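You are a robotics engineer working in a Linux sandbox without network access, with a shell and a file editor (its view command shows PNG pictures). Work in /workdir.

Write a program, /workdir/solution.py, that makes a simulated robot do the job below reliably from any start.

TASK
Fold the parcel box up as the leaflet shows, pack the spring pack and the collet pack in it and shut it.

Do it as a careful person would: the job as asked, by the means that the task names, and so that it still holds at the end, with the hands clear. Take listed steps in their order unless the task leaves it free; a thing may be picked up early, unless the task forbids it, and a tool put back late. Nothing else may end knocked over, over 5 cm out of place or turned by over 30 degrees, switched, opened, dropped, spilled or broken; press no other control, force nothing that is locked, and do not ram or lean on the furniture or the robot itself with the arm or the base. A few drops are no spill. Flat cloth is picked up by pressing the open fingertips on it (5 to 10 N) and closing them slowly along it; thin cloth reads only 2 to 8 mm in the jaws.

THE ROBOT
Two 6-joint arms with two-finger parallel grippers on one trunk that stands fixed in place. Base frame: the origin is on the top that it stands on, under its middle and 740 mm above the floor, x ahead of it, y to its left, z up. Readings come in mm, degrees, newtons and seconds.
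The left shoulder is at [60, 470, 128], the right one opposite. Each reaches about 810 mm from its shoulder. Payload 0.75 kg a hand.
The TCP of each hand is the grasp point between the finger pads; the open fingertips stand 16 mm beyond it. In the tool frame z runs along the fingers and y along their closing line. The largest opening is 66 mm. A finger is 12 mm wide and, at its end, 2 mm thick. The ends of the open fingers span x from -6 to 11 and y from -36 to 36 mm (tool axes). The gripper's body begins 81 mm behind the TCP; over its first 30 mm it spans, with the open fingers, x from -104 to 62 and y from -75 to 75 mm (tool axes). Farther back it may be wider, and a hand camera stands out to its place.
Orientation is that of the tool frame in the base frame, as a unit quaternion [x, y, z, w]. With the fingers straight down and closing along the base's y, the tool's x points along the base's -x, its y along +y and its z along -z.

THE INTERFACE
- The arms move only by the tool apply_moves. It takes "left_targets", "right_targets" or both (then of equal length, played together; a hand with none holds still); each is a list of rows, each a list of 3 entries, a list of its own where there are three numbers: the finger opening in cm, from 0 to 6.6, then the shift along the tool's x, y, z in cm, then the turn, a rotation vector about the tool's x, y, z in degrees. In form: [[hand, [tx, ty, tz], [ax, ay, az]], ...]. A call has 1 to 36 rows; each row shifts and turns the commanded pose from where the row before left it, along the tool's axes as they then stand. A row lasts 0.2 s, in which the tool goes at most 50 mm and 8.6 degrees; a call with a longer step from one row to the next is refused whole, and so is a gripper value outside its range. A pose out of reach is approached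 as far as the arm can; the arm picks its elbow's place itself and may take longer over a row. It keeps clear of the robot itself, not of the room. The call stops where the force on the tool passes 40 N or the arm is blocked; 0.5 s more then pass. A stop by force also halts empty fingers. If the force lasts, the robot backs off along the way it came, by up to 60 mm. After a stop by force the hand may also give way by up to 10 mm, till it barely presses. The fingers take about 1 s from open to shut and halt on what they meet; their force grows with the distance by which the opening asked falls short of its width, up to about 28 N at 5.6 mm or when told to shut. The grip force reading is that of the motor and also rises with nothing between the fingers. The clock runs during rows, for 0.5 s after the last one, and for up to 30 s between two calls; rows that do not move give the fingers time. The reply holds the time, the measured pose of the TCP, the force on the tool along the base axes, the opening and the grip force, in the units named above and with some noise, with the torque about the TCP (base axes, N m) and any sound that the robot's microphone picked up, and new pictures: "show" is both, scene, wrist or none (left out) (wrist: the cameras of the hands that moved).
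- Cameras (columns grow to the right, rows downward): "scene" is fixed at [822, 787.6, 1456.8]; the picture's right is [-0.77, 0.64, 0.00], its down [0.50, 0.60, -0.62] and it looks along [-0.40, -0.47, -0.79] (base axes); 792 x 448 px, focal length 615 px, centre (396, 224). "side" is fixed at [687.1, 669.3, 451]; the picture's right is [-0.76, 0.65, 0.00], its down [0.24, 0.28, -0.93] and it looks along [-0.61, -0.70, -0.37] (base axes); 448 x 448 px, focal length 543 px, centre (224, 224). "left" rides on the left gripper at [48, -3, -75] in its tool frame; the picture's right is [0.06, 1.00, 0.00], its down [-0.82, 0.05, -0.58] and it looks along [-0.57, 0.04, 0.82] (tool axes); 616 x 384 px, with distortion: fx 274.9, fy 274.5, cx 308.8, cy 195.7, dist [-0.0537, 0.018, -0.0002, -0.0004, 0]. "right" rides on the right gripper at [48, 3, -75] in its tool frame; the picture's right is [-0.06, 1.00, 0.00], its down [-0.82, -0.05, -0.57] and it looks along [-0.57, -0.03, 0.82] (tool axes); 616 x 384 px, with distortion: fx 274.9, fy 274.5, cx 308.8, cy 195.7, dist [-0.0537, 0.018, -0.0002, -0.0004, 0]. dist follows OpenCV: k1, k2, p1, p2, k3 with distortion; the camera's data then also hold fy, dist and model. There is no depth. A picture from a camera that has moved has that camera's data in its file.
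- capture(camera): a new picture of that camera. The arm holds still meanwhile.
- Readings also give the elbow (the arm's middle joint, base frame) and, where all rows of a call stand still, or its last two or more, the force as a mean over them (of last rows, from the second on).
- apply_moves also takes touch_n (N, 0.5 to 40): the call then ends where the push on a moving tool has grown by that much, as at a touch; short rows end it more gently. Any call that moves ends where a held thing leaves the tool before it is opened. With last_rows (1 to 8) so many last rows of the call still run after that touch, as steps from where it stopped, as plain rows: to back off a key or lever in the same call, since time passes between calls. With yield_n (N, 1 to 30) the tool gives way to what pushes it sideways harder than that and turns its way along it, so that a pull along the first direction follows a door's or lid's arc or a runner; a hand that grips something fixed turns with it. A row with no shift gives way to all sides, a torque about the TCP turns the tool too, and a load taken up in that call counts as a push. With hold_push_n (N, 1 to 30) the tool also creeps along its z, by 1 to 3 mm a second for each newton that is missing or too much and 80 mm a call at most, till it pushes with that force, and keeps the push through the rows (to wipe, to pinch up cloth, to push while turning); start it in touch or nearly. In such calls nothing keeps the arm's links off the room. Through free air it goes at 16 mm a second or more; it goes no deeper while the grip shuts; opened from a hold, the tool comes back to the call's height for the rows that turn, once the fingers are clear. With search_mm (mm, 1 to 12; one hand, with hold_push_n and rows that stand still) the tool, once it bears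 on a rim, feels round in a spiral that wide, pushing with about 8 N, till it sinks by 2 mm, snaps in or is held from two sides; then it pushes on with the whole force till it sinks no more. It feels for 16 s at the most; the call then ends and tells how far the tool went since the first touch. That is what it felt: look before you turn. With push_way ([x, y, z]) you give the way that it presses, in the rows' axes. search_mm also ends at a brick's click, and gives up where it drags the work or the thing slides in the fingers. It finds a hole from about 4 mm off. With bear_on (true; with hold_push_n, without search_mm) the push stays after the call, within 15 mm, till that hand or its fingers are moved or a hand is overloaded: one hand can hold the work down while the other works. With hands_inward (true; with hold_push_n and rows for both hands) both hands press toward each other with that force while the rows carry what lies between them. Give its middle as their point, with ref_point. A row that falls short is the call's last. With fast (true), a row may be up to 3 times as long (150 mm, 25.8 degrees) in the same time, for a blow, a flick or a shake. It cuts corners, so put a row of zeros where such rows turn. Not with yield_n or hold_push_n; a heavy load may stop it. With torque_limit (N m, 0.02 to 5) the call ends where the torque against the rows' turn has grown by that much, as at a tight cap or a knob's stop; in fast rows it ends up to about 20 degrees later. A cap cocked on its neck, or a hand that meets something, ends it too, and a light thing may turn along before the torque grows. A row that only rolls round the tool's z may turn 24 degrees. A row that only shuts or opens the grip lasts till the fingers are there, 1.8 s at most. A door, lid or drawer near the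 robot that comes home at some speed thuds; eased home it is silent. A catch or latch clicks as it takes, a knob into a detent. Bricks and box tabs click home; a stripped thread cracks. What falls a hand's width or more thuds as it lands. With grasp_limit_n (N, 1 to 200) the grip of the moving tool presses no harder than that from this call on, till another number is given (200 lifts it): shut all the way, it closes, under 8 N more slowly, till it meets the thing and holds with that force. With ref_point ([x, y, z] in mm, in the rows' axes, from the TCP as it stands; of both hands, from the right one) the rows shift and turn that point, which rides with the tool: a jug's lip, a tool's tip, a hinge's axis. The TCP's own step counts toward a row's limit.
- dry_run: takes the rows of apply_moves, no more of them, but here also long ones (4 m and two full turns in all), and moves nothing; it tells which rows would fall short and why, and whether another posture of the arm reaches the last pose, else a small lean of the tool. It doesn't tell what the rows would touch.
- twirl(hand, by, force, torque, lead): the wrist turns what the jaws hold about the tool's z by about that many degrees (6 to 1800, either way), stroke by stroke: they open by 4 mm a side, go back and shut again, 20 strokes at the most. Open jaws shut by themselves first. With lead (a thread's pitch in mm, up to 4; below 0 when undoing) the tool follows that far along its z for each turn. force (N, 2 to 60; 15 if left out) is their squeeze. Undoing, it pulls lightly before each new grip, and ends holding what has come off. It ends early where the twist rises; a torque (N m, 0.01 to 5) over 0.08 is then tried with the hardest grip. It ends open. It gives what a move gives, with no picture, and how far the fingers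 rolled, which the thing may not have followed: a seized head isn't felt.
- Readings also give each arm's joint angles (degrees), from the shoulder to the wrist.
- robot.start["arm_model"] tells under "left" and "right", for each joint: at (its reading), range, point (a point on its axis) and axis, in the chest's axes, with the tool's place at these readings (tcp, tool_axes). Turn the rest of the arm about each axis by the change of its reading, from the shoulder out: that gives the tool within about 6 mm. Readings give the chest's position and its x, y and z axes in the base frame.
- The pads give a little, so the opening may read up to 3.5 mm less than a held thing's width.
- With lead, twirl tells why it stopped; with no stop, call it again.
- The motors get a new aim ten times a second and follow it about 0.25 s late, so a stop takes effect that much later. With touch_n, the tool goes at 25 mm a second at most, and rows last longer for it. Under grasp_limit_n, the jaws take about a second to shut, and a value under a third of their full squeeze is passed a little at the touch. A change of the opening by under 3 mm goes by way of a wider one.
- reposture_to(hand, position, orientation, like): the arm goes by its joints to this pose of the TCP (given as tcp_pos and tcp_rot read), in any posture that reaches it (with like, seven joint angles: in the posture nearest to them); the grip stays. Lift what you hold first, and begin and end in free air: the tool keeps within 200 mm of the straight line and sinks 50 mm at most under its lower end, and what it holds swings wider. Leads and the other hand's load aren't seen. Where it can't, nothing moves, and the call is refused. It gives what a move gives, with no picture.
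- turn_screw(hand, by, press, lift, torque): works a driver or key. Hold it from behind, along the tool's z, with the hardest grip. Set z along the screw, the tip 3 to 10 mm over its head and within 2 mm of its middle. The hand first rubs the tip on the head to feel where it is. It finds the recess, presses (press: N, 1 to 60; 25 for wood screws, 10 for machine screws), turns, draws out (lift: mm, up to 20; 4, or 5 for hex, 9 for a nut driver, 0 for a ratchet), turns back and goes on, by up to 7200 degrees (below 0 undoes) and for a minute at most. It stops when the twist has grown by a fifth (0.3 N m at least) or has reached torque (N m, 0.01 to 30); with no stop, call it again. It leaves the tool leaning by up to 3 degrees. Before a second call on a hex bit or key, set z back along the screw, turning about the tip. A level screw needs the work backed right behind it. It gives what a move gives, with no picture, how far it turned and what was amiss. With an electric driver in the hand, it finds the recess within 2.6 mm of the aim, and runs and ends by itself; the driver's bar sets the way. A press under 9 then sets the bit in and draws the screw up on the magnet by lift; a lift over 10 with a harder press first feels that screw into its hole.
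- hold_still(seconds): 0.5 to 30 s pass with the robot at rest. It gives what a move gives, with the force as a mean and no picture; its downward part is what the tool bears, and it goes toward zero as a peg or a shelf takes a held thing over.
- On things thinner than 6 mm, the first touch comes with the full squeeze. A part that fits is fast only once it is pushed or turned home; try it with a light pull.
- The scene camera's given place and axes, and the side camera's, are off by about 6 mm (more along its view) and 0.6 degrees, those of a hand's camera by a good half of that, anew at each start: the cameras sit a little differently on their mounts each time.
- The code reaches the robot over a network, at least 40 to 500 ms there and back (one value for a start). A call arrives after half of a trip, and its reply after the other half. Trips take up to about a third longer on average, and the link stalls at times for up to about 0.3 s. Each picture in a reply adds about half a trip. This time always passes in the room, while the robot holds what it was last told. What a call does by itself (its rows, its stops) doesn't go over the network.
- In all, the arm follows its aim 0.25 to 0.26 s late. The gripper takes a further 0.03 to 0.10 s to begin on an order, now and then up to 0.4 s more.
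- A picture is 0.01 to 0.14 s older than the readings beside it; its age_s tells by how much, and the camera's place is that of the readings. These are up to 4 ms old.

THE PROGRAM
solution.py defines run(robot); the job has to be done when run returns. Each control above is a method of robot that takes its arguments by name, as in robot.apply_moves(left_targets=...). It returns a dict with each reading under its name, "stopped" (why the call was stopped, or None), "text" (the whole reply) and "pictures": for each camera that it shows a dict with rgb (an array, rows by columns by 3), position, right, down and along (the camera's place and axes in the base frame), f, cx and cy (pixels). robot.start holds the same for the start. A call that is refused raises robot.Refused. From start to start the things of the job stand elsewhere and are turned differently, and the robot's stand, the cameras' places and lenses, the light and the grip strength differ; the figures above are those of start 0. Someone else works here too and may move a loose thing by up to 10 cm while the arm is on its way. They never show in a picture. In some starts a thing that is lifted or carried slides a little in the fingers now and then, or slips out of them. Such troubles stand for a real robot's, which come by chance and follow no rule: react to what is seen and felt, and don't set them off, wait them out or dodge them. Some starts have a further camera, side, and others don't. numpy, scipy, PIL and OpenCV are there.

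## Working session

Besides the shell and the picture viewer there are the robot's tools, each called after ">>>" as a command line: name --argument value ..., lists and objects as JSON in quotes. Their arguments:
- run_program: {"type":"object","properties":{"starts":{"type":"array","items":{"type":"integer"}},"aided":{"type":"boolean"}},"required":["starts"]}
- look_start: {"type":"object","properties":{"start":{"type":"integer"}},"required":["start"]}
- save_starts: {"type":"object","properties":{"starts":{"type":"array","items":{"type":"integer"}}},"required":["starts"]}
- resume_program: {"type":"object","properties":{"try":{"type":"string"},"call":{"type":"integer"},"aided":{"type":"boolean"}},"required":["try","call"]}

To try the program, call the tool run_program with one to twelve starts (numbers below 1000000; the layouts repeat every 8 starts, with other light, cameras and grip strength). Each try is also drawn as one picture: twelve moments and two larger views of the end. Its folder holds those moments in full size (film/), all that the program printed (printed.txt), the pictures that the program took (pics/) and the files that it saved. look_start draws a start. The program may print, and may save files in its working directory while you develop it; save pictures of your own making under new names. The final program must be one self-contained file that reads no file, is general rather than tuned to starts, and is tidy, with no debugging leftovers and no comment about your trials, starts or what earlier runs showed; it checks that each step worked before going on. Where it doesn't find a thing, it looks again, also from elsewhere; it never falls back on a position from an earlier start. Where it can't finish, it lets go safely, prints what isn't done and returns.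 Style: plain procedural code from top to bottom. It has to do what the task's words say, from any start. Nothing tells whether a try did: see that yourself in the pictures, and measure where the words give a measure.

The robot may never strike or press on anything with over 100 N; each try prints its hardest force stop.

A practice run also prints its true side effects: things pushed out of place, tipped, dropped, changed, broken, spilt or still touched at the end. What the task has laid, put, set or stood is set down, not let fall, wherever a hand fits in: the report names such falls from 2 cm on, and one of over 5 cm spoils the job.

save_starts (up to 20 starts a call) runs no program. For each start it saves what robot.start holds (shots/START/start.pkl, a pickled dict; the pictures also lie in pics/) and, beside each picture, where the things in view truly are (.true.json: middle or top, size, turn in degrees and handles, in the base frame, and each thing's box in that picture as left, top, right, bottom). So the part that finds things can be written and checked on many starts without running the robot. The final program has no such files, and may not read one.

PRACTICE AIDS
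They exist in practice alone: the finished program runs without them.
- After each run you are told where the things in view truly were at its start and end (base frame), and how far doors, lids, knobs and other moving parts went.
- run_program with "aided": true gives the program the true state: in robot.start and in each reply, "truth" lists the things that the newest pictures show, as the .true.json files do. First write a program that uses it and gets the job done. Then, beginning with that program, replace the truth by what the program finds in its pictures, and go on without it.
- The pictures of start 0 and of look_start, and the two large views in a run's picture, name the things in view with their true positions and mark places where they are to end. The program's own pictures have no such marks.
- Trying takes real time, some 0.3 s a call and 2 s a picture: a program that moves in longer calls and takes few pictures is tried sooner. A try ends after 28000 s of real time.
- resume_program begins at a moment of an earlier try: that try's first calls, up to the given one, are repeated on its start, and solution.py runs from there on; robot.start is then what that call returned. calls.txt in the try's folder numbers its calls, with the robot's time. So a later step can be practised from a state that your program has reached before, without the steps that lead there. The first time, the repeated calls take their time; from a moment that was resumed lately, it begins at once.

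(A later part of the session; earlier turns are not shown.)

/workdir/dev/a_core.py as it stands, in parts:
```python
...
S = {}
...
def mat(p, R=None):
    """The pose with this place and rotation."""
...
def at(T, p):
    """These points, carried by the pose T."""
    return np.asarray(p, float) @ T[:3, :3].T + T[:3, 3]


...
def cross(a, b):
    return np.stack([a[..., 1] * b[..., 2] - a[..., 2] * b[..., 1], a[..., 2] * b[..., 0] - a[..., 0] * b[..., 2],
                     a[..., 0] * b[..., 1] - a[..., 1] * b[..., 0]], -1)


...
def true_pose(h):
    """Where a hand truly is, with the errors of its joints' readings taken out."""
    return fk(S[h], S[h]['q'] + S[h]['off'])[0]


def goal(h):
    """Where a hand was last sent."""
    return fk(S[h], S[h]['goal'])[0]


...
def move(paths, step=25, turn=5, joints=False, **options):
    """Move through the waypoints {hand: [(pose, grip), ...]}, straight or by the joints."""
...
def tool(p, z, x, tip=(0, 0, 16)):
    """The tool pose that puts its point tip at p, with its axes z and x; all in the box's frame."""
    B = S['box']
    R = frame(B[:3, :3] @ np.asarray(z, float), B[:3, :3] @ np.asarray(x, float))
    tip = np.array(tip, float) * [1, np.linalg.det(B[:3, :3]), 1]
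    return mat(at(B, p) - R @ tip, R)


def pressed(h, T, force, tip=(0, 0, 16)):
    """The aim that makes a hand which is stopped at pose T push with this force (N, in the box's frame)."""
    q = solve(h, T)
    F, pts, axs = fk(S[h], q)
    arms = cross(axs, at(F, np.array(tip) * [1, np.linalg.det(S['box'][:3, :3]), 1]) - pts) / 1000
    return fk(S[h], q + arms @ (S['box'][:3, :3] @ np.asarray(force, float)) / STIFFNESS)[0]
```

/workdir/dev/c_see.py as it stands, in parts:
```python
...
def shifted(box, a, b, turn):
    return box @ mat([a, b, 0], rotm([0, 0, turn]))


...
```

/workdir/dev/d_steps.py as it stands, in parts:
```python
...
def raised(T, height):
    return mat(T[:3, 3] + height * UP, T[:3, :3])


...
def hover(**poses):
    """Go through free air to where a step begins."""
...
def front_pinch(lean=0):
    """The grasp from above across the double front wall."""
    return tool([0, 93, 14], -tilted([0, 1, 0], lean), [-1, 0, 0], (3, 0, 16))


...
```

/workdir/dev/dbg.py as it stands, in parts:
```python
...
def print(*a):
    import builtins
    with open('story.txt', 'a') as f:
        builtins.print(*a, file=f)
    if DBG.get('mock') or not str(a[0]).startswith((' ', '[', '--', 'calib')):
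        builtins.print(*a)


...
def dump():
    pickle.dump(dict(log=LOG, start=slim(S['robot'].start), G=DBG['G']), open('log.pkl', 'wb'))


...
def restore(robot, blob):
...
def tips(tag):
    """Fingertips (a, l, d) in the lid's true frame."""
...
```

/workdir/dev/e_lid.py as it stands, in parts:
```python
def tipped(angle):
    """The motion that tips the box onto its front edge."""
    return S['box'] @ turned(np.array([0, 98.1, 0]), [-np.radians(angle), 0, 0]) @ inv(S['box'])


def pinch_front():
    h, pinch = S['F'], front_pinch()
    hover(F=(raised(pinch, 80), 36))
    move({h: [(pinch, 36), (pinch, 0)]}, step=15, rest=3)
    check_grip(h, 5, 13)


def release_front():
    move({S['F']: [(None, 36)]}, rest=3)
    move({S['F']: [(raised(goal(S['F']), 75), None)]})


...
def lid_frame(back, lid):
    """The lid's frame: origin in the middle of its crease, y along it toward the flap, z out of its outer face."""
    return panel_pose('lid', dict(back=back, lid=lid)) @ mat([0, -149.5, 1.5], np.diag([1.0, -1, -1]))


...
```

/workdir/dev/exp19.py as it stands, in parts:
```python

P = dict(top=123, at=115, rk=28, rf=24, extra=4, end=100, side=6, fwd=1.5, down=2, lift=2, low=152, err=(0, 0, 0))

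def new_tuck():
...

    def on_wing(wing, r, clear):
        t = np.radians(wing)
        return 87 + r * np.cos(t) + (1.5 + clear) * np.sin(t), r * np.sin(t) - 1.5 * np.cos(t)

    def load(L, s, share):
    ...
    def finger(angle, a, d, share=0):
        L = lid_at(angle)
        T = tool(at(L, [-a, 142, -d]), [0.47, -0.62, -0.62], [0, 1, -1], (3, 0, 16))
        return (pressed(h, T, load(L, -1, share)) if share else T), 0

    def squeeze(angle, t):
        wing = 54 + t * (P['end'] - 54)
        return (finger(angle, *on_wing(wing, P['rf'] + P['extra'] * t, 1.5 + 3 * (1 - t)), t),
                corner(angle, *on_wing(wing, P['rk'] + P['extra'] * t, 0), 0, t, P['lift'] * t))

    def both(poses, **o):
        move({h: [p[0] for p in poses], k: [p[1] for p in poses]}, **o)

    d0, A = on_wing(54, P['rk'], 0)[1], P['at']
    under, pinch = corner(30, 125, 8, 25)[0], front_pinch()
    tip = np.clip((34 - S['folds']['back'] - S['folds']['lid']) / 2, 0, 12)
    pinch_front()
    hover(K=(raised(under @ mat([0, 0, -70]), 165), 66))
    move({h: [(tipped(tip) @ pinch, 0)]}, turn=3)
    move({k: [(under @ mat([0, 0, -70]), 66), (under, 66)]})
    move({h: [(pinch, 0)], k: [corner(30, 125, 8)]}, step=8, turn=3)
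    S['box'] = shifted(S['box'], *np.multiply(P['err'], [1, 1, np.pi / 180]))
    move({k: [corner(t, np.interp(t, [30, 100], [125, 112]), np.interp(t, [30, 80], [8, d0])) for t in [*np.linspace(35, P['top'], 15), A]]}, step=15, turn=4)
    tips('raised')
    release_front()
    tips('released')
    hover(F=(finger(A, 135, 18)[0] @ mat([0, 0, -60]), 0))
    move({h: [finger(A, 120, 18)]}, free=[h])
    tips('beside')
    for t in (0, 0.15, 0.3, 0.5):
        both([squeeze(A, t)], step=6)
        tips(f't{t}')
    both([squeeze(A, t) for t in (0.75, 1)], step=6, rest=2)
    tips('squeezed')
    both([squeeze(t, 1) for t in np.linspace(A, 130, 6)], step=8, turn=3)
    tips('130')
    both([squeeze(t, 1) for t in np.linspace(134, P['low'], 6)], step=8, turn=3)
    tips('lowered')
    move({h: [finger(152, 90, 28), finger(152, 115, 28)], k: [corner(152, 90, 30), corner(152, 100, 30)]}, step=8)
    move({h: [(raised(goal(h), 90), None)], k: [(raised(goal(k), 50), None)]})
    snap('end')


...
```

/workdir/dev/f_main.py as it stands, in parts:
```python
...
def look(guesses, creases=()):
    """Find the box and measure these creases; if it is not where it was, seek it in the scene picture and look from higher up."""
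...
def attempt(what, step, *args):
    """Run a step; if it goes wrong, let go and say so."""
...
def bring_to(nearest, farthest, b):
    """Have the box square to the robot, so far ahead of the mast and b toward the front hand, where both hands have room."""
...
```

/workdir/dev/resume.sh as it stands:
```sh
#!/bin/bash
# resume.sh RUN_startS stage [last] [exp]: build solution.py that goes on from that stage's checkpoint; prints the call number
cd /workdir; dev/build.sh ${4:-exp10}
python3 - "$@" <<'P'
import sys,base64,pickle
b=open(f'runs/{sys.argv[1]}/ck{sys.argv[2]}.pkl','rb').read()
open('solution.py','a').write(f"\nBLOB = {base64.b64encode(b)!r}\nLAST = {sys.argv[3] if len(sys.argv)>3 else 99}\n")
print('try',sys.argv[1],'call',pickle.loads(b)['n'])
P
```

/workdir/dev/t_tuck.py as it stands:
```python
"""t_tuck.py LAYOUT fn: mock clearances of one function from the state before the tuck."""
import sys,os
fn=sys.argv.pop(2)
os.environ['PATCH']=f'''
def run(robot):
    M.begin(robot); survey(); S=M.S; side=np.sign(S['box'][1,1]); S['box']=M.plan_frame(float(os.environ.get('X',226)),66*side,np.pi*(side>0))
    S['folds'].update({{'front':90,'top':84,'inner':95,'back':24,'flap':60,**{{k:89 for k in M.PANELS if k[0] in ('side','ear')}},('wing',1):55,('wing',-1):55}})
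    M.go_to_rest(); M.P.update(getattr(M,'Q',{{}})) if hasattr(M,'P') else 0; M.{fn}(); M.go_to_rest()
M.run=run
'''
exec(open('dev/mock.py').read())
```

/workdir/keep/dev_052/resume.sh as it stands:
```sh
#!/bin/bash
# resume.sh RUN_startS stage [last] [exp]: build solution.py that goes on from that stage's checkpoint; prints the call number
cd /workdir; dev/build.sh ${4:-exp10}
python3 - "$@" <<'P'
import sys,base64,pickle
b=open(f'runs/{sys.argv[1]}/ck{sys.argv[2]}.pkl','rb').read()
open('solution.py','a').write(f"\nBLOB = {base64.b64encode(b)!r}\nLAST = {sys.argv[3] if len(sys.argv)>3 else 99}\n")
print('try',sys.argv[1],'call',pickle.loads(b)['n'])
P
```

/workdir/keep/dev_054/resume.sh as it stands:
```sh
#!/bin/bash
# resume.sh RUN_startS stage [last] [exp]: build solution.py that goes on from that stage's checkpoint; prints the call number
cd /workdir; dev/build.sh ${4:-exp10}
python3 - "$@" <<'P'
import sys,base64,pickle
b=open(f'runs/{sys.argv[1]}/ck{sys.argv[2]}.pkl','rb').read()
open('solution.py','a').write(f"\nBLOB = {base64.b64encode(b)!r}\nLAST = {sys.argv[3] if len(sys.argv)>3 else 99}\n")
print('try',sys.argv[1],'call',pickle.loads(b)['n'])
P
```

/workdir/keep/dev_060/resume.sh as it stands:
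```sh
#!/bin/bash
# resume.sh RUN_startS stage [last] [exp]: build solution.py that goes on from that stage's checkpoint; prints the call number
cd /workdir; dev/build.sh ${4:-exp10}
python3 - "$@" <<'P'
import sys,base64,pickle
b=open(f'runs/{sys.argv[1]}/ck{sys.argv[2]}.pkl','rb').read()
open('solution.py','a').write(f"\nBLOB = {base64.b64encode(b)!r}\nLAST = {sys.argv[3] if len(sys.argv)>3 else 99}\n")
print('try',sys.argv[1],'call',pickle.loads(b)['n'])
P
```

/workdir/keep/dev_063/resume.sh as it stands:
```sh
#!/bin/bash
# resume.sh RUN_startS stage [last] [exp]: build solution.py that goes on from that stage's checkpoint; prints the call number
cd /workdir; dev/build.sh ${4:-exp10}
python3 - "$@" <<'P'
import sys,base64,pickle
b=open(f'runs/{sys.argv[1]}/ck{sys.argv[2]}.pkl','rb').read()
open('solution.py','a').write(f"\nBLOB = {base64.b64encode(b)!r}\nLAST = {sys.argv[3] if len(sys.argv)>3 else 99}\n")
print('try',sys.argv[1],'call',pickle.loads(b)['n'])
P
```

```bash
cd /workdir; python3 - <<'E'
s=open('dev/exp19.py').read()
s=s.replace("P = dict(top=123, at=115, rk=28, rf=24, extra=4, end=100, side=6, fwd=1.5, down=2, lift=2, low=152, err=(0, 0, 0))",
"P = dict(top=123, at=115, dk=(28, 29), df=(17, 22), end=100, side=6, fwd=0, down=2, lift=(0, 0), low=152, err=(0, 0, 0), ts=((0, 0.25), (0.5,)))")
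s=s.replace("""    def on_wing(wing, r, clear):
        t = np.radians(wing)
        return 87 + r * np.cos(t) + (1.5 + clear) * np.sin(t), r * np.sin(t) - 1.5 * np.cos(t)
""","""    def on_wing(wing, d, clear):
        t = np.radians(wing)
        return 87 + d / np.tan(t) + 1.5 / np.sin(t) + clear, d
""")
s=s.replace("on_wing(wing, P['rf'] + P['extra'] * t, 1.5 + 3 * (1 - t))","on_wing(wing, np.interp(t, [0, 1], P['df']), 1.5 + 4 * (1 - t))")
s=s.replace("on_wing(wing, P['rk'] + P['extra'] * t, 0), 0, t, P['lift'] * t)","on_wing(wing, np.interp(t, [0, 1], P['dk']), 0), 0, t, np.interp(t, [0, 1], P['lift']))")
s=s.replace("d0, A = on_wing(54, P['rk'], 0)[1], P['at']","d0, A = P['dk'][0], P['at']")
s=s.replace("[125, 112]","[125, 114]")
s=s.replace("""    for t in (0, 0.15, 0.3, 0.5):
        both([squeeze(A, t)], step=6)
        tips(f't{t}')
""","""    for ts in P['ts']:
        both([squeeze(A, t) for t in ts], step=6)
        tips(f't{ts[-1]}')
""").replace("    tips('released')\n","").replace("finger(A, 120, 18)","finger(A, 118, 17)").replace("finger(A, 135, 18)","finger(A, 130, 20)")
open('dev/exp19.py','w').write(s)
E
dev/resume.sh 064_start69 16 99 exp19; X=220 python3 dev/t_tuck.py 5 new_tuck
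```

```text
try 064_start69 call 353
12 new_tuck:1739 l.big-mast=17
13 both:1724 l.big-mast=21
calls 20 time 50
```

>>> resume_program --try "063_start69" --call 333 --aided true

```text
start 69: the program ran to its end; ended at 930 s after 28 calls; force stops 0; side effects: none; picture: runs/069_start69/film.png
truly, at the start (base frame, mm): parcel box middle [212.0, 14.0, 2.0], turned -169.0 degrees; spring pack middle [4.0, 331.0, 9.0], turned 149.0 degrees; parcel box inside top [212.0, 12.0, 3.0], turned -169.0 degrees; collet pack middle [189.0, 345.0, 9.0], turned -164.0 degrees; parcel box lid flap middle [280.0, -334.0, 2.0], turned to 0.0 degrees (shut 90.0, open 0.0); parcel box left front ear middle [304.0, 157.0, 2.0], turned to -0.0 degrees (shut 90.0, open 0.0); parcel box left lid wing middle [364.0, -206.0, 2.0], turned to 0.0 degrees (shut 90.0, open 0.0); parcel box inner wall middle [177.0, 193.0, 2.0], turned to -0.0 degrees (shut 90.0, open 0.0); parcel box lid middle [258.0, -223.0, 2.0], turned to 0.0 degrees (shut 90.0, open 0.0); parcel box wall top middle [182.0, 164.0, 2.0], turned to -0.0 degrees (shut 90.0, open 0.0); parcel box front wall middle [188.0, 135.0, 2.0], turned to -0.0 degrees (shut 90.0, open 0.0); parcel box right lid wing middle [153.0, -247.0, 2.0], turned to 0.0 degrees (shut 90.0, open 0.0); parcel box left side middle [328.0, 36.0, 2.0], turned to 0.0 degrees (shut 90.0, open 0.0); parcel box left back ear middle [351.0, -84.0, 2.0], turned to 0.0 degrees (shut 90.0, open 0.0); parcel box right front ear middle [72.0, 111.0, 2.0], turned to -0.0 degrees (shut 90.0, open 0.0); parcel box back wall middle [235.0, -107.0, 2.0], turned to -0.0 degrees (shut 90.0, open 0.0)
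truly, at the end (base frame, mm): parcel box middle [238.0, 68.0, 2.0], turned -174.0 degrees; spring pack middle [241.0, 36.0, 12.0], turned -173.0 degrees; parcel box inside top [239.0, 66.0, 3.0], turned -174.0 degrees; collet pack middle [234.0, 101.0, 12.0], turned -174.0 degrees; parcel box left lid wing middle [326.0, 73.0, 84.0], turned to 86.9 degrees (shut 90.0, open 0.0); parcel box lid flap middle [230.0, 150.0, 139.0], turned to 50.9 degrees (shut 90.0, open 0.0); parcel box lid middle [240.0, 51.0, 101.0], turned to 59.4 degrees (shut 90.0, open 0.0); parcel box right lid wing middle [151.0, 56.0, 84.0], turned to 86.9 degrees (shut 90.0, open 0.0); parcel box left side middle [330.0, 77.0, 28.0], turned to 88.8 degrees (shut 90.0, open 0.0); parcel box wall top middle [229.0, 161.0, 55.0], turned to 83.8 degrees (shut 90.0, open 0.0); parcel box left front ear middle [292.0, 167.0, 29.0], turned to 89.6 degrees (shut 90.0, open 0.0); parcel box inner wall middle [230.0, 157.0, 29.0], turned to 95.4 degrees (shut 90.0, open 0.0); parcel box right side middle [147.0, 59.0, 28.0], turned to 88.8 degrees (shut 90.0, open 0.0); parcel box front wall middle [229.0, 164.0, 28.0], turned to 89.5 degrees (shut 90.0, open 0.0); parcel box left back ear middle [310.0, -19.0, 29.0], turned to 89.9 degrees (shut 90.0, open 0.0); parcel box back wall middle [248.0, -28.0, 28.0], turned to 90.4 degrees (shut 90.0, open 0.0)
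truly, parts that move: parcel box lid flap turns from 90 (shut) to 0 (open) degrees: 0 at the start, 0 to 60.7 on the way, 50.9 at the end; parcel box left front ear turns from 90 (shut) to 0 (open) degrees: -0 at the start, -0 to 89.9 on the way, 89.6 at the end; parcel box left lid wing turns from 90 (shut) to 0 (open) degrees: 0 at the start, 0 to 94.8 on the way, 86.9 at the end; parcel box inner wall turns from 90 (shut) to 0 (open) degrees: -0 at the start, -0 to 97.1 on the way, 95.4 at the end; parcel box lid turns from 90 (shut) to 0 (open) degrees: 0 at the start, -1.1 to 60.2 on the way, 59.4 at the end; parcel box wall top turns from 90 (shut) to 0 (open) degrees: -0 at the start, -0 to 83.8 on the way, 83.8 at the end; parcel box front wall turns from 90 (shut) to 0 (open) degrees: -0 at the start, -0 to 89.6 on the way, 89.5 at the end; parcel box right lid wing turns from 90 (shut) to 0 (open) degrees: 0 at the start, 0 to 109.6 on the way, 86.9 at the end
```

```bash
cd /workdir; tail -n +2 $(ls -d runs/*/ | tail -1)story.txt
```

```text
  raised   [ 0.6 -2.6  0.1] t0 back=90 lid=24 w+=54 w-=54 [  0  42 190] [114 148  27] [ 55 148  -2]
  beside   [ 0.2 -1.3  0.7] t0 back=90 lid=23 w+=54 w-=54 [-119  140   22] [114 148  26] [ 55 149  -2]
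  t0.25    [ 1.2 -0.   2.5] t0 back=90 lid=22 w+=61 w-=69 [-104  139   27] [103 146  24] [ 43 147  -2]
  t0.5     [-3.4  5.5  6.5] t0 back=90 lid=22 w+=67 w-=81 [-96 139  30] [ 96 139  16] [ 34 143  -7]
  squeezed [-4.5  5.   6.3] t0 back=90 lid=22 w+=95 w-=99 [-85 140  31] [ 87 140  19] [ 25 143  -5]
  130      [-5.3  5.6  6.1] t0 back=90 lid=36 w+=93 w-=107 [-80 140  35] [ 88 137  25] [ 27 143  -1]
  lowered  [-4.   1.   8.4] t2 back=90 lid=60 w+=93 w-=110 [-75 149  35] [ 92 135  21] [ 32 143  -4]
  [28] end [3.8 2.8 6.7]  w+=87 w-=87
```

```bash
cd /workdir
python3 - <<'E'
s=open('dev/exp19.py').read()
s=s.replace("P = dict(top=123, at=115, dk=(28, 29), df=(17, 22), end=100, side=6, fwd=0, down=2, lift=(0, 0), low=152, err=(0, 0, 0), ts=((0, 0.25), (0.5,)))",
"P = dict(top=123, at=115, dk=(30, 33), df=4, lf=126, zf=(0.42, -0.68, -0.6), xf=(0.14, 0.7, -0.7), end=100, side=6, fwd=0, down=0, lift=(0, 0), low=152, err=(0, 0, 0), ts=((0, 0.25), (0.5,)))")
s=s.replace("""T = tool(at(L, [-a, 142, -d]), [0.47, -0.62, -0.62], [0, 1, -1], (3, 0, 16))""","""T = tool(at(L, [-a, P['lf'], -d]), P['zf'], P['xf'], (3, 0, 16))""")
s=s.replace("finger(angle, *on_wing(wing, np.interp(t, [0, 1], P['df']), 1.5 + 4 * (1 - t)), t)","finger(angle, 118 - 28 * t, P['df'], t)")
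s=s.replace("[125, 114]","[125, 116]").replace("finger(A, 118, 17)","finger(A, 122, P['df'])").replace("finger(A, 130, 20)","finger(A, 122, 14)")
s=s.replace("[finger(152, 90, 28), finger(152, 115, 28)]","[finger(152, 92, P['df']), finger(152, 115, P['df'])]")
open('dev/exp19.py','w').write(s)
E
dev/resume.sh 064_start69 16 99 exp19; X=220 python3 dev/t_tuck.py 5 new_tuck; X=229 python3 dev/t_tuck.py 5 new_tuck
```

```text
try 064_start69 call 353
12 new_tuck:1739 l.big-mast=-0
13 both:1724 l.rail-mast=20 l.big-mast=3
14 both:1724 l.rail-mast=20 l.big-mast=12
15 both:1724 l.rail-mast=21 l.big-mast=18
calls 20 time 50
12 new_tuck:1739 l.rail-mast=20 l.big-mast=7
13 both:1724 l.rail-mast=20 l.big-mast=11
14 both:1724 l.rail-mast=21 l.big-mast=20
calls 20 time 50
```

```bash
cd /workdir; sed -i "s/66\*side/float(os.environ.get('B',66))*side/; s/M.P.update(getattr(M,'Q',{{}}))/M.P.update(eval(os.environ.get('QQ','{{}}')))/" dev/t_tuck.py
for B in 57 66 80 95; do for Q in "{}" "dict(zf=(0.40,-0.77,-0.5),xf=(0.14,0.6,-0.8))"; do echo B=$B $Q; B=$B QQ="$Q" X=220 python3 dev/t_tuck.py 5 new_tuck | grep -v calls | head -4;  B=$B QQ="$Q" X=232 python3 dev/t_tuck.py 5 new_tuck | grep -v calls | grep -v mast; done; done; python3 dev/scan.py 2>&1 | tail -12
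```

```text
B=57 {}
12 new_tuck:1739 l.big-mast=-5 l.rail-mast=13
13 both:1724 l.rail-mast=11 l.big-mast=-2
14 both:1724 l.rail-mast=11 l.big-mast=7
15 both:1724 l.rail-mast=12 l.big-mast=13
B=57 dict(zf=(0.40,-0.77,-0.5),xf=(0.14,0.6,-0.8))
12 new_tuck:1739 l.big-mast=10
13 both:1724 l.rail-mast=21 l.big-mast=12
14 both:1724 l.rail-mast=21 l.big-mast=20
B=66 {}
12 new_tuck:1739 l.big-mast=-0
13 both:1724 l.rail-mast=20 l.big-mast=3
14 both:1724 l.rail-mast=20 l.big-mast=12
15 both:1724 l.rail-mast=21 l.big-mast=18
B=66 dict(zf=(0.40,-0.77,-0.5),xf=(0.14,0.6,-0.8))
12 new_tuck:1739 l.big-mast=17
13 both:1724 l.big-mast=19
B=80 {}
12 new_tuck:1739 l.big-mast=10
13 both:1724 l.big-mast=12
14 both:1724 l.big-mast=20
B=80 dict(zf=(0.40,-0.77,-0.5),xf=(0.14,0.6,-0.8))
B=95 {}
17 both:1724 r.j2=2
B=95 dict(zf=(0.40,-0.77,-0.5),xf=(0.14,0.6,-0.8))
17 both:1724 r.j2=2
    S['packed'][name] = put_pack(name)
                        ~~~~~~~~^^^^^^
  File "/workdir/solution.py", line 1257, in put_pack
    P, view = find_pack(name)
              ~~~~~~~~~^^^^^^
  File "/workdir/solution.py", line 1157, in find_pack
    finds = [search_pack(view, name, S['box'][:3, 3] * [0.8, 3, 0], 420, 2.5, 0) for view in (scene_view(), *glance(HANDS))]
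                                                                                              ~~~~~~~~~~^^
  File "/workdir/solution.py", line 1371, in scene_view
    r = S['robot'].capture(camera='scene')
        ^^^^^^^^^^^^^^^^^^
AttributeError: type object 'R' has no attribute 'capture'Traceback (most recent call last):
  File "/workdir/dev/t_tuck.py", line 11, in <module>
    exec(open('dev/mock.py').read())
    ~~~~^^^^^^^^^^^^^^^^^^^^^^^^^^^^
  File "<string>", line 106, in <module>
  File "<string>", line 5, in run
  File "/workdir/solution.py", line 1751, in new_tuck
    move({h: [(raised(goal(h), 90), None)], k: [(raised(goal(k), 50), None)]})
    ~~~~^^^^^^^^^^^^^^^^^^^^^^^^^^^^^^^^^^^^^^^^^^^^^^^^^^^^^^^^^^^^^^^^^^^^^^
  File "/workdir/solution.py", line 290, in move
    raise Mishap(f'the {h} hand cannot reach its place')
sol.Mishap: the right hand cannot reach its place
Traceback (most recent call last):
  File "/workdir/dev/t_tuck.py", line 11, in <module>
    exec(open('dev/mock.py').read())
    ~~~~^^^^^^^^^^^^^^^^^^^^^^^^^^^^
  File "<string>", line 106, in <module>
  File "<string>", line 5, in run
  File "/workdir/solution.py", line 1751, in new_tuck
    move({h: [(raised(goal(h), 90), None)], k: [(raised(goal(k), 50), None)]})
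    ~~~~^^^^^^^^^^^^^^^^^^^^^^^^^^^^^^^^^^^^^^^^^^^^^^^^^^^^^^^^^^^^^^^^^^^^^^
  File "/workdir/solution.py", line 290, in move
    raise Mishap(f'the {h} hand cannot reach its place')
sol.Mishap: the right hand cannot reach its place
Traceback (most recent call last):
  File "/workdir/dev/t_tuck.py", line 11, in <module>
    exec(open('dev/mock.py').read())
    ~~~~^^^^^^^^^^^^^^^^^^^^^^^^^^^^
  File "<string>", line 106, in <module>
  File "<string>", line 5, in run
  File "/workdir/solution.py", line 1751, in new_tuck
    move({h: [(raised(goal(h), 90), None)], k: [(raised(goal(k), 50), None)]})
    ~~~~^^^^^^^^^^^^^^^^^^^^^^^^^^^^^^^^^^^^^^^^^^^^^^^^^^^^^^^^^^^^^^^^^^^^^^
  File "/workdir/solution.py", line 290, in move
    raise Mishap(f'the {h} hand cannot reach its place')
sol.Mishap: the right hand cannot reach its place
Traceback (most recent call last):
  File "/workdir/dev/t_tuck.py", line 11, in <module>
    exec(open('dev/mock.py').read())
    ~~~~^^^^^^^^^^^^^^^^^^^^^^^^^^^^
  File "<string>", line 106, in <module>
  File "<string>", line 5, in run
  File "/workdir/solution.py", line 1750, in new_tuck
    move({h: [finger(152, 92, P['df']), finger(152, 115, P['df'])], k: [corner(152, 90, 30), corner(152, 100, 30)]}, step=8)
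    ~~~~^^^^^^^^^^^^^^^^^^^^^^^^^^^^^^^^^^^^^^^^^^^^^^^^^^^^^^^^^^^^^^^^^^^^^^^^^^^^^^^^^^^^^^^^^^^^^^^^^^^^^^^^^^^^^^^^^^^^
  File "/workdir/solution.py", line 290, in move
    raise Mishap(f'the {h} hand cannot reach its place')
sol.Mishap: the right hand cannot reach its place
Traceback (most recent call last):
  File "/workdir/dev/t_tuck.py", line 11, in <module>
    exec(open('dev/mock.py').read())
    ~~~~^^^^^^^^^^^^^^^^^^^^^^^^^^^^
  File "<string>", line 106, in <module>
  File "<string>", line 5, in run
  File "/workdir/solution.py", line 1751, in new_tuck
    move({h: [(raised(goal(h), 90), None)], k: [(raised(goal(k), 50), None)]})
    ~~~~^^^^^^^^^^^^^^^^^^^^^^^^^^^^^^^^^^^^^^^^^^^^^^^^^^^^^^^^^^^^^^^^^^^^^^
  File "/workdir/solution.py", line 290, in move
    raise Mishap(f'the {h} hand cannot reach its place')
sol.Mishap: the right hand cannot reach its place
Traceback (most recent call last):
  File "/workdir/dev/t_tuck.py", line 11, in <module>
    exec(open('dev/mock.py').read())
    ~~~~^^^^^^^^^^^^^^^^^^^^^^^^^^^^
  File "<string>", line 106, in <module>
  File "<string>", line 5, in run
  File "/workdir/solution.py", line 1750, in new_tuck
    move({h: [finger(152, 92, P['df']), finger(152, 115, P['df'])], k: [corner(152, 90, 30), corner(152, 100, 30)]}, step=8)
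    ~~~~^^^^^^^^^^^^^^^^^^^^^^^^^^^^^^^^^^^^^^^^^^^^^^^^^^^^^^^^^^^^^^^^^^^^^^^^^^^^^^^^^^^^^^^^^^^^^^^^^^^^^^^^^^^^^^^^^^^^
  File "/workdir/solution.py", line 290, in move
    raise Mishap(f'the {h} hand cannot reach its place')
sol.Mishap: the right hand cannot reach its place
```

```bash
cd /workdir; sed -i "s/zf=(0.42, -0.68, -0.6), xf=(0.14, 0.7, -0.7)/zf=(0.4, -0.77, -0.5), xf=(0.14, 0.6, -0.8)/" dev/exp19.py; dev/resume.sh 064_start69 16 99 exp19
```

```text
try 064_start69 call 353
```

>>> resume_program --try "063_start69" --call 333 --aided true

```text
start 69: the program ran to its end; ended at 929 s after 28 calls; force stops 0; side effects: none; picture: runs/070_start69/film.png
truly, at the start (base frame, mm): parcel box middle [212.0, 14.0, 2.0], turned -169.0 degrees; spring pack middle [4.0, 331.0, 9.0], turned 149.0 degrees; parcel box inside top [212.0, 12.0, 3.0], turned -169.0 degrees; collet pack middle [189.0, 345.0, 9.0], turned -164.0 degrees; parcel box lid flap middle [280.0, -334.0, 2.0], turned to 0.0 degrees (shut 90.0, open 0.0); parcel box left front ear middle [304.0, 157.0, 2.0], turned to -0.0 degrees (shut 90.0, open 0.0); parcel box left lid wing middle [364.0, -206.0, 2.0], turned to 0.0 degrees (shut 90.0, open 0.0); parcel box inner wall middle [177.0, 193.0, 2.0], turned to -0.0 degrees (shut 90.0, open 0.0); parcel box lid middle [258.0, -223.0, 2.0], turned to 0.0 degrees (shut 90.0, open 0.0); parcel box wall top middle [182.0, 164.0, 2.0], turned to -0.0 degrees (shut 90.0, open 0.0); parcel box front wall middle [188.0, 135.0, 2.0], turned to -0.0 degrees (shut 90.0, open 0.0); parcel box right lid wing middle [153.0, -247.0, 2.0], turned to 0.0 degrees (shut 90.0, open 0.0); parcel box left side middle [328.0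, 36.0, 2.0], turned to 0.0 degrees (shut 90.0, open 0.0); parcel box left back ear middle [351.0, -84.0, 2.0], turned to 0.0 degrees (shut 90.0, open 0.0); parcel box right front ear middle [72.0, 111.0, 2.0], turned to -0.0 degrees (shut 90.0, open 0.0); parcel box back wall middle [235.0, -107.0, 2.0], turned to -0.0 degrees (shut 90.0, open 0.0)
truly, at the end (base frame, mm): parcel box middle [238.0, 69.0, 2.0], turned -177.0 degrees; spring pack middle [241.0, 37.0, 12.0], turned -176.0 degrees; parcel box inside top [238.0, 67.0, 3.0], turned -177.0 degrees; collet pack middle [237.0, 103.0, 12.0], turned -177.0 degrees; parcel box left lid wing middle [327.0, 69.0, 85.0], turned to 86.9 degrees (shut 90.0, open 0.0); parcel box lid flap middle [234.0, 149.0, 136.0], turned to 60.1 degrees (shut 90.0, open 0.0); parcel box lid middle [239.0, 51.0, 101.0], turned to 60.0 degrees (shut 90.0, open 0.0); parcel box right lid wing middle [151.0, 60.0, 85.0], turned to 86.9 degrees (shut 90.0, open 0.0); parcel box left side middle [330.0, 74.0, 28.0], turned to 88.8 degrees (shut 90.0, open 0.0); parcel box wall top middle [233.0, 162.0, 55.0], turned to 83.7 degrees (shut 90.0, open 0.0); parcel box left front ear middle [296.0, 166.0, 29.0], turned to 89.6 degrees (shut 90.0, open 0.0); parcel box inner wall middle [234.0, 159.0, 29.0], turned to 95.5 degrees (shut 90.0, open 0.0); parcel box front wall middle [233.0, 166.0, 28.0], turned to 89.5 degrees (shut 90.0, open 0.0); parcel box left back ear middle [306.0, -21.0, 29.0], turned to 89.6 degrees (shut 90.0, open 0.0); parcel box right side middle [146.0, 64.0, 28.0], turned to 88.8 degrees (shut 90.0, open 0.0); parcel box back wall middle [243.0, -28.0, 28.0], turned to 89.6 degrees (shut 90.0, open 0.0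)
truly, parts that move: parcel box lid flap turns from 90 (shut) to 0 (open) degrees: 0 at the start, 0 to 60.7 on the way, 60.1 at the end; parcel box left front ear turns from 90 (shut) to 0 (open) degrees: -0 at the start, -0 to 89.9 on the way, 89.6 at the end; parcel box left lid wing turns from 90 (shut) to 0 (open) degrees: 0 at the start, 0 to 102.7 on the way, 86.9 at the end; parcel box inner wall turns from 90 (shut) to 0 (open) degrees: -0 at the start, -0 to 97.2 on the way, 95.5 at the end; parcel box lid turns from 90 (shut) to 0 (open) degrees: 0 at the start, -1.1 to 60 on the way, 60 at the end; parcel box wall top turns from 90 (shut) to 0 (open) degrees: -0 at the start, -0 to 83.7 on the way, 83.7 at the end; parcel box front wall turns from 90 (shut) to 0 (open) degrees: -0 at the start, -0 to 89.6 on the way, 89.5 at the end; parcel box right lid wing turns from 90 (shut) to 0 (open) degrees: 0 at the start, 0 to 102.5 on the way, 86.9 at the end
```

```bash
cd /workdir; tail -n +2 $(ls -d runs/*/ | tail -1)story.txt
```

```text
  raised   [ 0.6 -2.4 -0.1] t0 back=90 lid=24 w+=54 w-=54 [  0  41 190] [116 148  28] [ 58 148  -3]
  beside   [ 0.5 -2.3 -0. ] t0 back=90 lid=23 w+=54 w-=54 [-123  124    6] [117 149  28] [ 58 149  -3]
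  t0.25    [-1.6 -0.8  1.4] t0 back=90 lid=23 w+=60 w-=64 [-111  124   10] [106 147  28] [ 47 148  -3]
  t0.5     [-5.7  1.   3.9] t0 back=90 lid=22 w+=66 w-=82 [-100  124   14] [101 146  27] [ 42 148  -2]
  squeezed [-6.4  1.7  5.5] t0 back=90 lid=22 w+=103 w-=99 [-87 124  15] [ 83 145  27] [ 24 148  -3]
  130      [-5.4  4.3  5.9] t1 back=90 lid=36 w+=102 w-=102 [-83 126  20] [ 84 143  31] [ 26 148   2]
  lowered  [-5.9  2.6  6.8] t4 back=90 lid=60 w+=102 w-=102 [-80 131  18] [ 90 142  25] [ 32 148  -6]
  [28] end [4.  4.  4.3]  w+=87 w-=87
```

```bash
cd /workdir
cat > dev/exp20.py <<'E'


P0 = dict(err=(0, 0, 0), stop=True, side=6, kend=83, kmid=104, fend=90, fmid=93)
P = dict(P0)


def new_tuck():
    h, k = S['F'], S['K']

    def lid_at(angle):
        back = min(90, angle - np.interp(angle, [30, 115], [7, 28]))
        return lid_frame(back, angle - back)

    def corner(angle, a, force=0, off=0):
        L, depth = lid_at(angle), np.interp(angle, [30, 80], [8, 31])
        slant, dive = np.radians(np.interp(angle, [30, 115, 150], [66, 20, -10])), np.arcsin((depth + 1.5) / 66)
        line, out = np.array([np.cos(dive), 0, -np.sin(dive)]), np.array([np.sin(dive), 0, np.cos(dive)])
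        z = -np.cos(slant) * out - np.sin(slant) * np.array([0, 1, 0])
        T = tool(at(L, [a, 146, off - depth] - 33 * line), L[:3, :3] @ z, L[:3, :3] @ np.cross(line, z) * np.sign(np.cross(z, line)[1]), (3, 0, 16))
        return (pressed(k, T, [-force, 0, 0]) if force else T), 66

    def flank(angle, a, force=0):
        T = tool(at(lid_at(angle), [-a, 126, -4]), [0.4, -0.77, -0.5], [0.14, 0.6, -0.8], (3, 0, 16))
        return (pressed(h, T, [force, 0, 0]) if force else T), 0

    def sweep(angles):
        return [corner(t, np.interp(t, [30, 100], [125, 117])) for t in angles]

    def squeezed(angles):
        return {h: [flank(t, P['fend'], P['side']) for t in angles], k: [corner(t, P['kend'], P['side']) for t in angles]}

    under, pinch = corner(30, 125, 0, 25)[0], front_pinch()
    tip = np.clip((34 - S['folds']['back'] - S['folds']['lid']) / 2, 0, 12)
    pinch_front()
    hover(K=(raised(under @ mat([0, 0, -70]), 165), 66))
    move({h: [(tipped(tip) @ pinch, 0)]}, turn=3)
    move({k: [(under @ mat([0, 0, -70]), 66), (under, 66)]})
    move({h: [(pinch, 0)], k: sweep([30])}, step=8, turn=3)
    true_box = S['box']
    S['box'] = shifted(S['box'], *np.multiply(P['err'], [1, 1, np.pi / 180]))
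    move({k: sweep([*np.linspace(35, 123, 15), 115])}, step=15, turn=4)
    release_front()
    hover(F=(flank(115, 122)[0] @ mat([0, 0, -70]), 0))
    move({h: [flank(115, 122)]}, free=[h])
    tips('beside')
    move({h: [flank(115, P['fmid'], 2)], k: [corner(115, P['kmid'], 2)]}, step=5)
    tips('half')
    move(squeezed([115]), step=5, rest=2)
    tips('squeezed')
    if not P['stop']:
        move(squeezed(np.linspace(115, 152, 10)), step=8, turn=3)
        tips('lowered')
        lag = (true_pose(k) - corner(152, 83)[0])[2, 3]
        print('   lag', lag)
        if lag < 15:
            move({h: [flank(152, 92), flank(152, 115)], k: [corner(152, 90), corner(152, 100)]}, step=8)
            move({h: [(raised(goal(h), 90), None)], k: [(raised(goal(k), 50), None)]})
            return
        move(squeezed(np.linspace(152, 115, 6)), step=8, turn=3)
        tips('undone')
    move({h: [flank(115, 122)], k: sweep([115])}, step=8)
    move({h: [(goal(h) @ mat([0, 0, -70]), 0)]})
    tips('opened')
    move({k: [*sweep(np.linspace(110, 30, 12)), (under, 66), (under @ mat([0, 0, -70]), 66), (raised(under @ mat([0, 0, -70]), 165), 66)]}, step=15, turn=4)
    S['box'] = true_box


def run(robot):
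    restore(robot, BLOB)
    try:
        look([S['folds']])
        for Q in TRIALS:
            P.update(P0, **Q)
            print('-- trial', Q)
            bring_to(220, 232, 66)
            attempt('tuck', new_tuck)
            look([S['folds'], {**S['folds'], 'back': 90, 'lid': 59, ('wing', 1): 87, ('wing', -1): 87}], ['back', 'lid', ('wing', 1), ('wing', -1)])
            if S['folds']['back'] > 75:
                break
    finally:
        dump()


TRIALS = [{}, dict(err=(4, 0, 2)), dict(err=(-4, 4, -2)), dict(err=(0, -5, 3), stop=False)]
E
dev/resume.sh 064_start69 16 99 exp20; for X in 220 232; do for B in 57 75; do echo $X $B; X=$X B=$B python3 dev/t_tuck.py 5 new_tuck 2>&1 | tail -4;  X=$X B=$B QQ="dict(stop=False)" PATCH2=1 python3 dev/t_tuck.py 5 new_tuck 2>&1 | tail -3; done; done
```

```text
try 064_start69 call 353
220 57
12 new_tuck:1728 l.big-mast=10
13 new_tuck:1730 l.rail-mast=21 l.big-mast=13
15 new_tuck:1745 l.rail-mast=21 l.big-mast=10
calls 18 time 54
13 new_tuck:1730 l.rail-mast=21 l.big-mast=13
   lag -5.681636432086634e-05
calls 18 time 49
220 75
calls 18 time 54
   lag -0.00012827524318481665
calls 18 time 50
232 57
12 new_tuck:1728 l.rail-mast=21 l.big-mast=18
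13 new_tuck:1730 l.rail-mast=21 l.big-mast=22
15 new_tuck:1745 l.rail-mast=21 l.big-mast=18
calls 18 time 54
13 new_tuck:1730 l.rail-mast=21 l.big-mast=22
   lag -7.699085745116463e-05
calls 18 time 49
232 75
calls 18 time 54
  File "/workdir/solution.py", line 290, in move
    raise Mishap(f'the {h} hand cannot reach its place')
sol.Mishap: the right hand cannot reach its place
```

```bash
cd /workdir; ls; ls dev keep; cat dev/exp20.py; cat dev/resume.sh; cat dev/final.sh; cat dev/build.sh
```

```text
__pycache__
blank_avg.png
cache
cal2.pkl
dev
keep
m.png
m2.png
pics
runs
shots
solution.py
start0
story.txt
dev:
a_core.py
b_card.py
build.sh
c_see.py
core0.py
core1.py
d_steps.py
dbg.py
design.py
e_lid.py
exp1.py
exp10.py
exp11.py
exp12.py
exp13.py
exp14.py
exp15.py
exp16.py
exp17.py
exp18.py
exp19.py
exp2.py
exp20.py
exp3.py
exp4.py
exp5.py
exp6.py
exp7.py
exp8.py
exp9.py
exp_cal.py
f_main.py
film.py
final.sh
fit0.py
fit1.py
fit2.py
fit3.py
fit4.py
g_run.py
h_head.py
kin.py
lint.py
margins.sh
mk_looks.py
mock.py
resume.sh
scan.py
sights.pkl
t_cal.py
t_hook.py
t_lib.py
t_look.py
t_mixed.py
t_model.py
t_moves.py
t_ov.py
t_pack.py
t_prep.py
t_show.py
t_sights.py
t_tr.py
t_tuck.py
t_w2.py
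t_wing.py
t_x.py
trace.py
truthfit.py
util.py

keep:
c_see_v1.py
dev_034
dev_035
dev_036
dev_040
dev_045
dev_052
dev_054
dev_060
dev_063
final_060.py
final_063.py


P0 = dict(err=(0, 0, 0), stop=True, side=6, kend=83, kmid=104, fend=90, fmid=93)
P = dict(P0)


def new_tuck():
    h, k = S['F'], S['K']

    def lid_at(angle):
        back = min(90, angle - np.interp(angle, [30, 115], [7, 28]))
        return lid_frame(back, angle - back)

    def corner(angle, a, force=0, off=0):
        L, depth = lid_at(angle), np.interp(angle, [30, 80], [8, 31])
        slant, dive = np.radians(np.interp(angle, [30, 115, 150], [66, 20, -10])), np.arcsin((depth + 1.5) / 66)
        line, out = np.array([np.cos(dive), 0, -np.sin(dive)]), np.array([np.sin(dive), 0, np.cos(dive)])
        z = -np.cos(slant) * out - np.sin(slant) * np.array([0, 1, 0])
        T = tool(at(L, [a, 146, off - depth] - 33 * line), L[:3, :3] @ z, L[:3, :3] @ np.cross(line, z) * np.sign(np.cross(z, line)[1]), (3, 0, 16))
        return (pressed(k, T, [-force, 0, 0]) if force else T), 66

    def flank(angle, a, force=0):
        T = tool(at(lid_at(angle), [-a, 126, -4]), [0.4, -0.77, -0.5], [0.14, 0.6, -0.8], (3, 0, 16))
        return (pressed(h, T, [force, 0, 0]) if force else T), 0

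    def sweep(angles):
        return [corner(t, np.interp(t, [30, 100], [125, 117])) for t in angles]

    def squeezed(angles):
        return {h: [flank(t, P['fend'], P['side']) for t in angles], k: [corner(t, P['kend'], P['side']) for t in angles]}

    under, pinch = corner(30, 125, 0, 25)[0], front_pinch()
    tip = np.clip((34 - S['folds']['back'] - S['folds']['lid']) / 2, 0, 12)
    pinch_front()
    hover(K=(raised(under @ mat([0, 0, -70]), 165), 66))
    move({h: [(tipped(tip) @ pinch, 0)]}, turn=3)
    move({k: [(under @ mat([0, 0, -70]), 66), (under, 66)]})
    move({h: [(pinch, 0)], k: sweep([30])}, step=8, turn=3)
    true_box = S['box']
    S['box'] = shifted(S['box'], *np.multiply(P['err'], [1, 1, np.pi / 180]))
    move({k: sweep([*np.linspace(35, 123, 15), 115])}, step=15, turn=4)
    release_front()
    hover(F=(flank(115, 122)[0] @ mat([0, 0, -70]), 0))
    move({h: [flank(115, 122)]}, free=[h])
    tips('beside')
    move({h: [flank(115, P['fmid'], 2)], k: [corner(115, P['kmid'], 2)]}, step=5)
    tips('half')
    move(squeezed([115]), step=5, rest=2)
    tips('squeezed')
    if not P['stop']:
        move(squeezed(np.linspace(115, 152, 10)), step=8, turn=3)
        tips('lowered')
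        lag = (true_pose(k) - corner(152, 83)[0])[2, 3]
        print('   lag', lag)
        if lag < 15:
            move({h: [flank(152, 92), flank(152, 115)], k: [corner(152, 90), corner(152, 100)]}, step=8)
            move({h: [(raised(goal(h), 90), None)], k: [(raised(goal(k), 50), None)]})
            return
        move(squeezed(np.linspace(152, 115, 6)), step=8, turn=3)
        tips('undone')
    move({h: [flank(115, 122)], k: sweep([115])}, step=8)
    move({h: [(goal(h) @ mat([0, 0, -70]), 0)]})
    tips('opened')
    move({k: [*sweep(np.linspace(110, 30, 12)), (under, 66), (under @ mat([0, 0, -70]), 66), (raised(under @ mat([0, 0, -70]), 165), 66)]}, step=15, turn=4)
    S['box'] = true_box


def run(robot):
    restore(robot, BLOB)
    try:
        look([S['folds']])
        for Q in TRIALS:
            P.update(P0, **Q)
            print('-- trial', Q)
            bring_to(220, 232, 66)
            attempt('tuck', new_tuck)
            look([S['folds'], {**S['folds'], 'back': 90, 'lid': 59, ('wing', 1): 87, ('wing', -1): 87}], ['back', 'lid', ('wing', 1), ('wing', -1)])
            if S['folds']['back'] > 75:
                break
    finally:
        dump()


TRIALS = [{}, dict(err=(4, 0, 2)), dict(err=(-4, 4, -2)), dict(err=(0, -5, 3), stop=False)]
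#!/bin/bash
# resume.sh RUN_startS stage [last] [exp]: build solution.py that goes on from that stage's checkpoint; prints the call number
cd /workdir; dev/build.sh ${4:-exp10}
python3 - "$@" <<'P'
import sys,base64,pickle
b=open(f'runs/{sys.argv[1]}/ck{sys.argv[2]}.pkl','rb').read()
open('solution.py','a').write(f"\nBLOB = {base64.b64encode(b)!r}\nLAST = {sys.argv[3] if len(sys.argv)>3 else 99}\n")
print('try',sys.argv[1],'call',pickle.loads(b)['n'])
P
#!/bin/bash
# Build the final solution.py, without the debugging lines.
cd /workdir; cat dev/{h_head,a_core,b_card,c_see,d_steps,e_lid,f_main,g_run}.py | grep -vE '# DEBUG$|^\s*(snap|where)\(' > solution.py; python3 -m py_compile solution.py && (python3 -m pyflakes solution.py 2>/dev/null; wc -l solution.py)
#!/bin/bash
cd /workdir; cat dev/a_core.py dev/b_card.py dev/c_see.py dev/d_steps.py dev/e_lid.py dev/f_main.py dev/dbg.py dev/$1.py > solution.py
```

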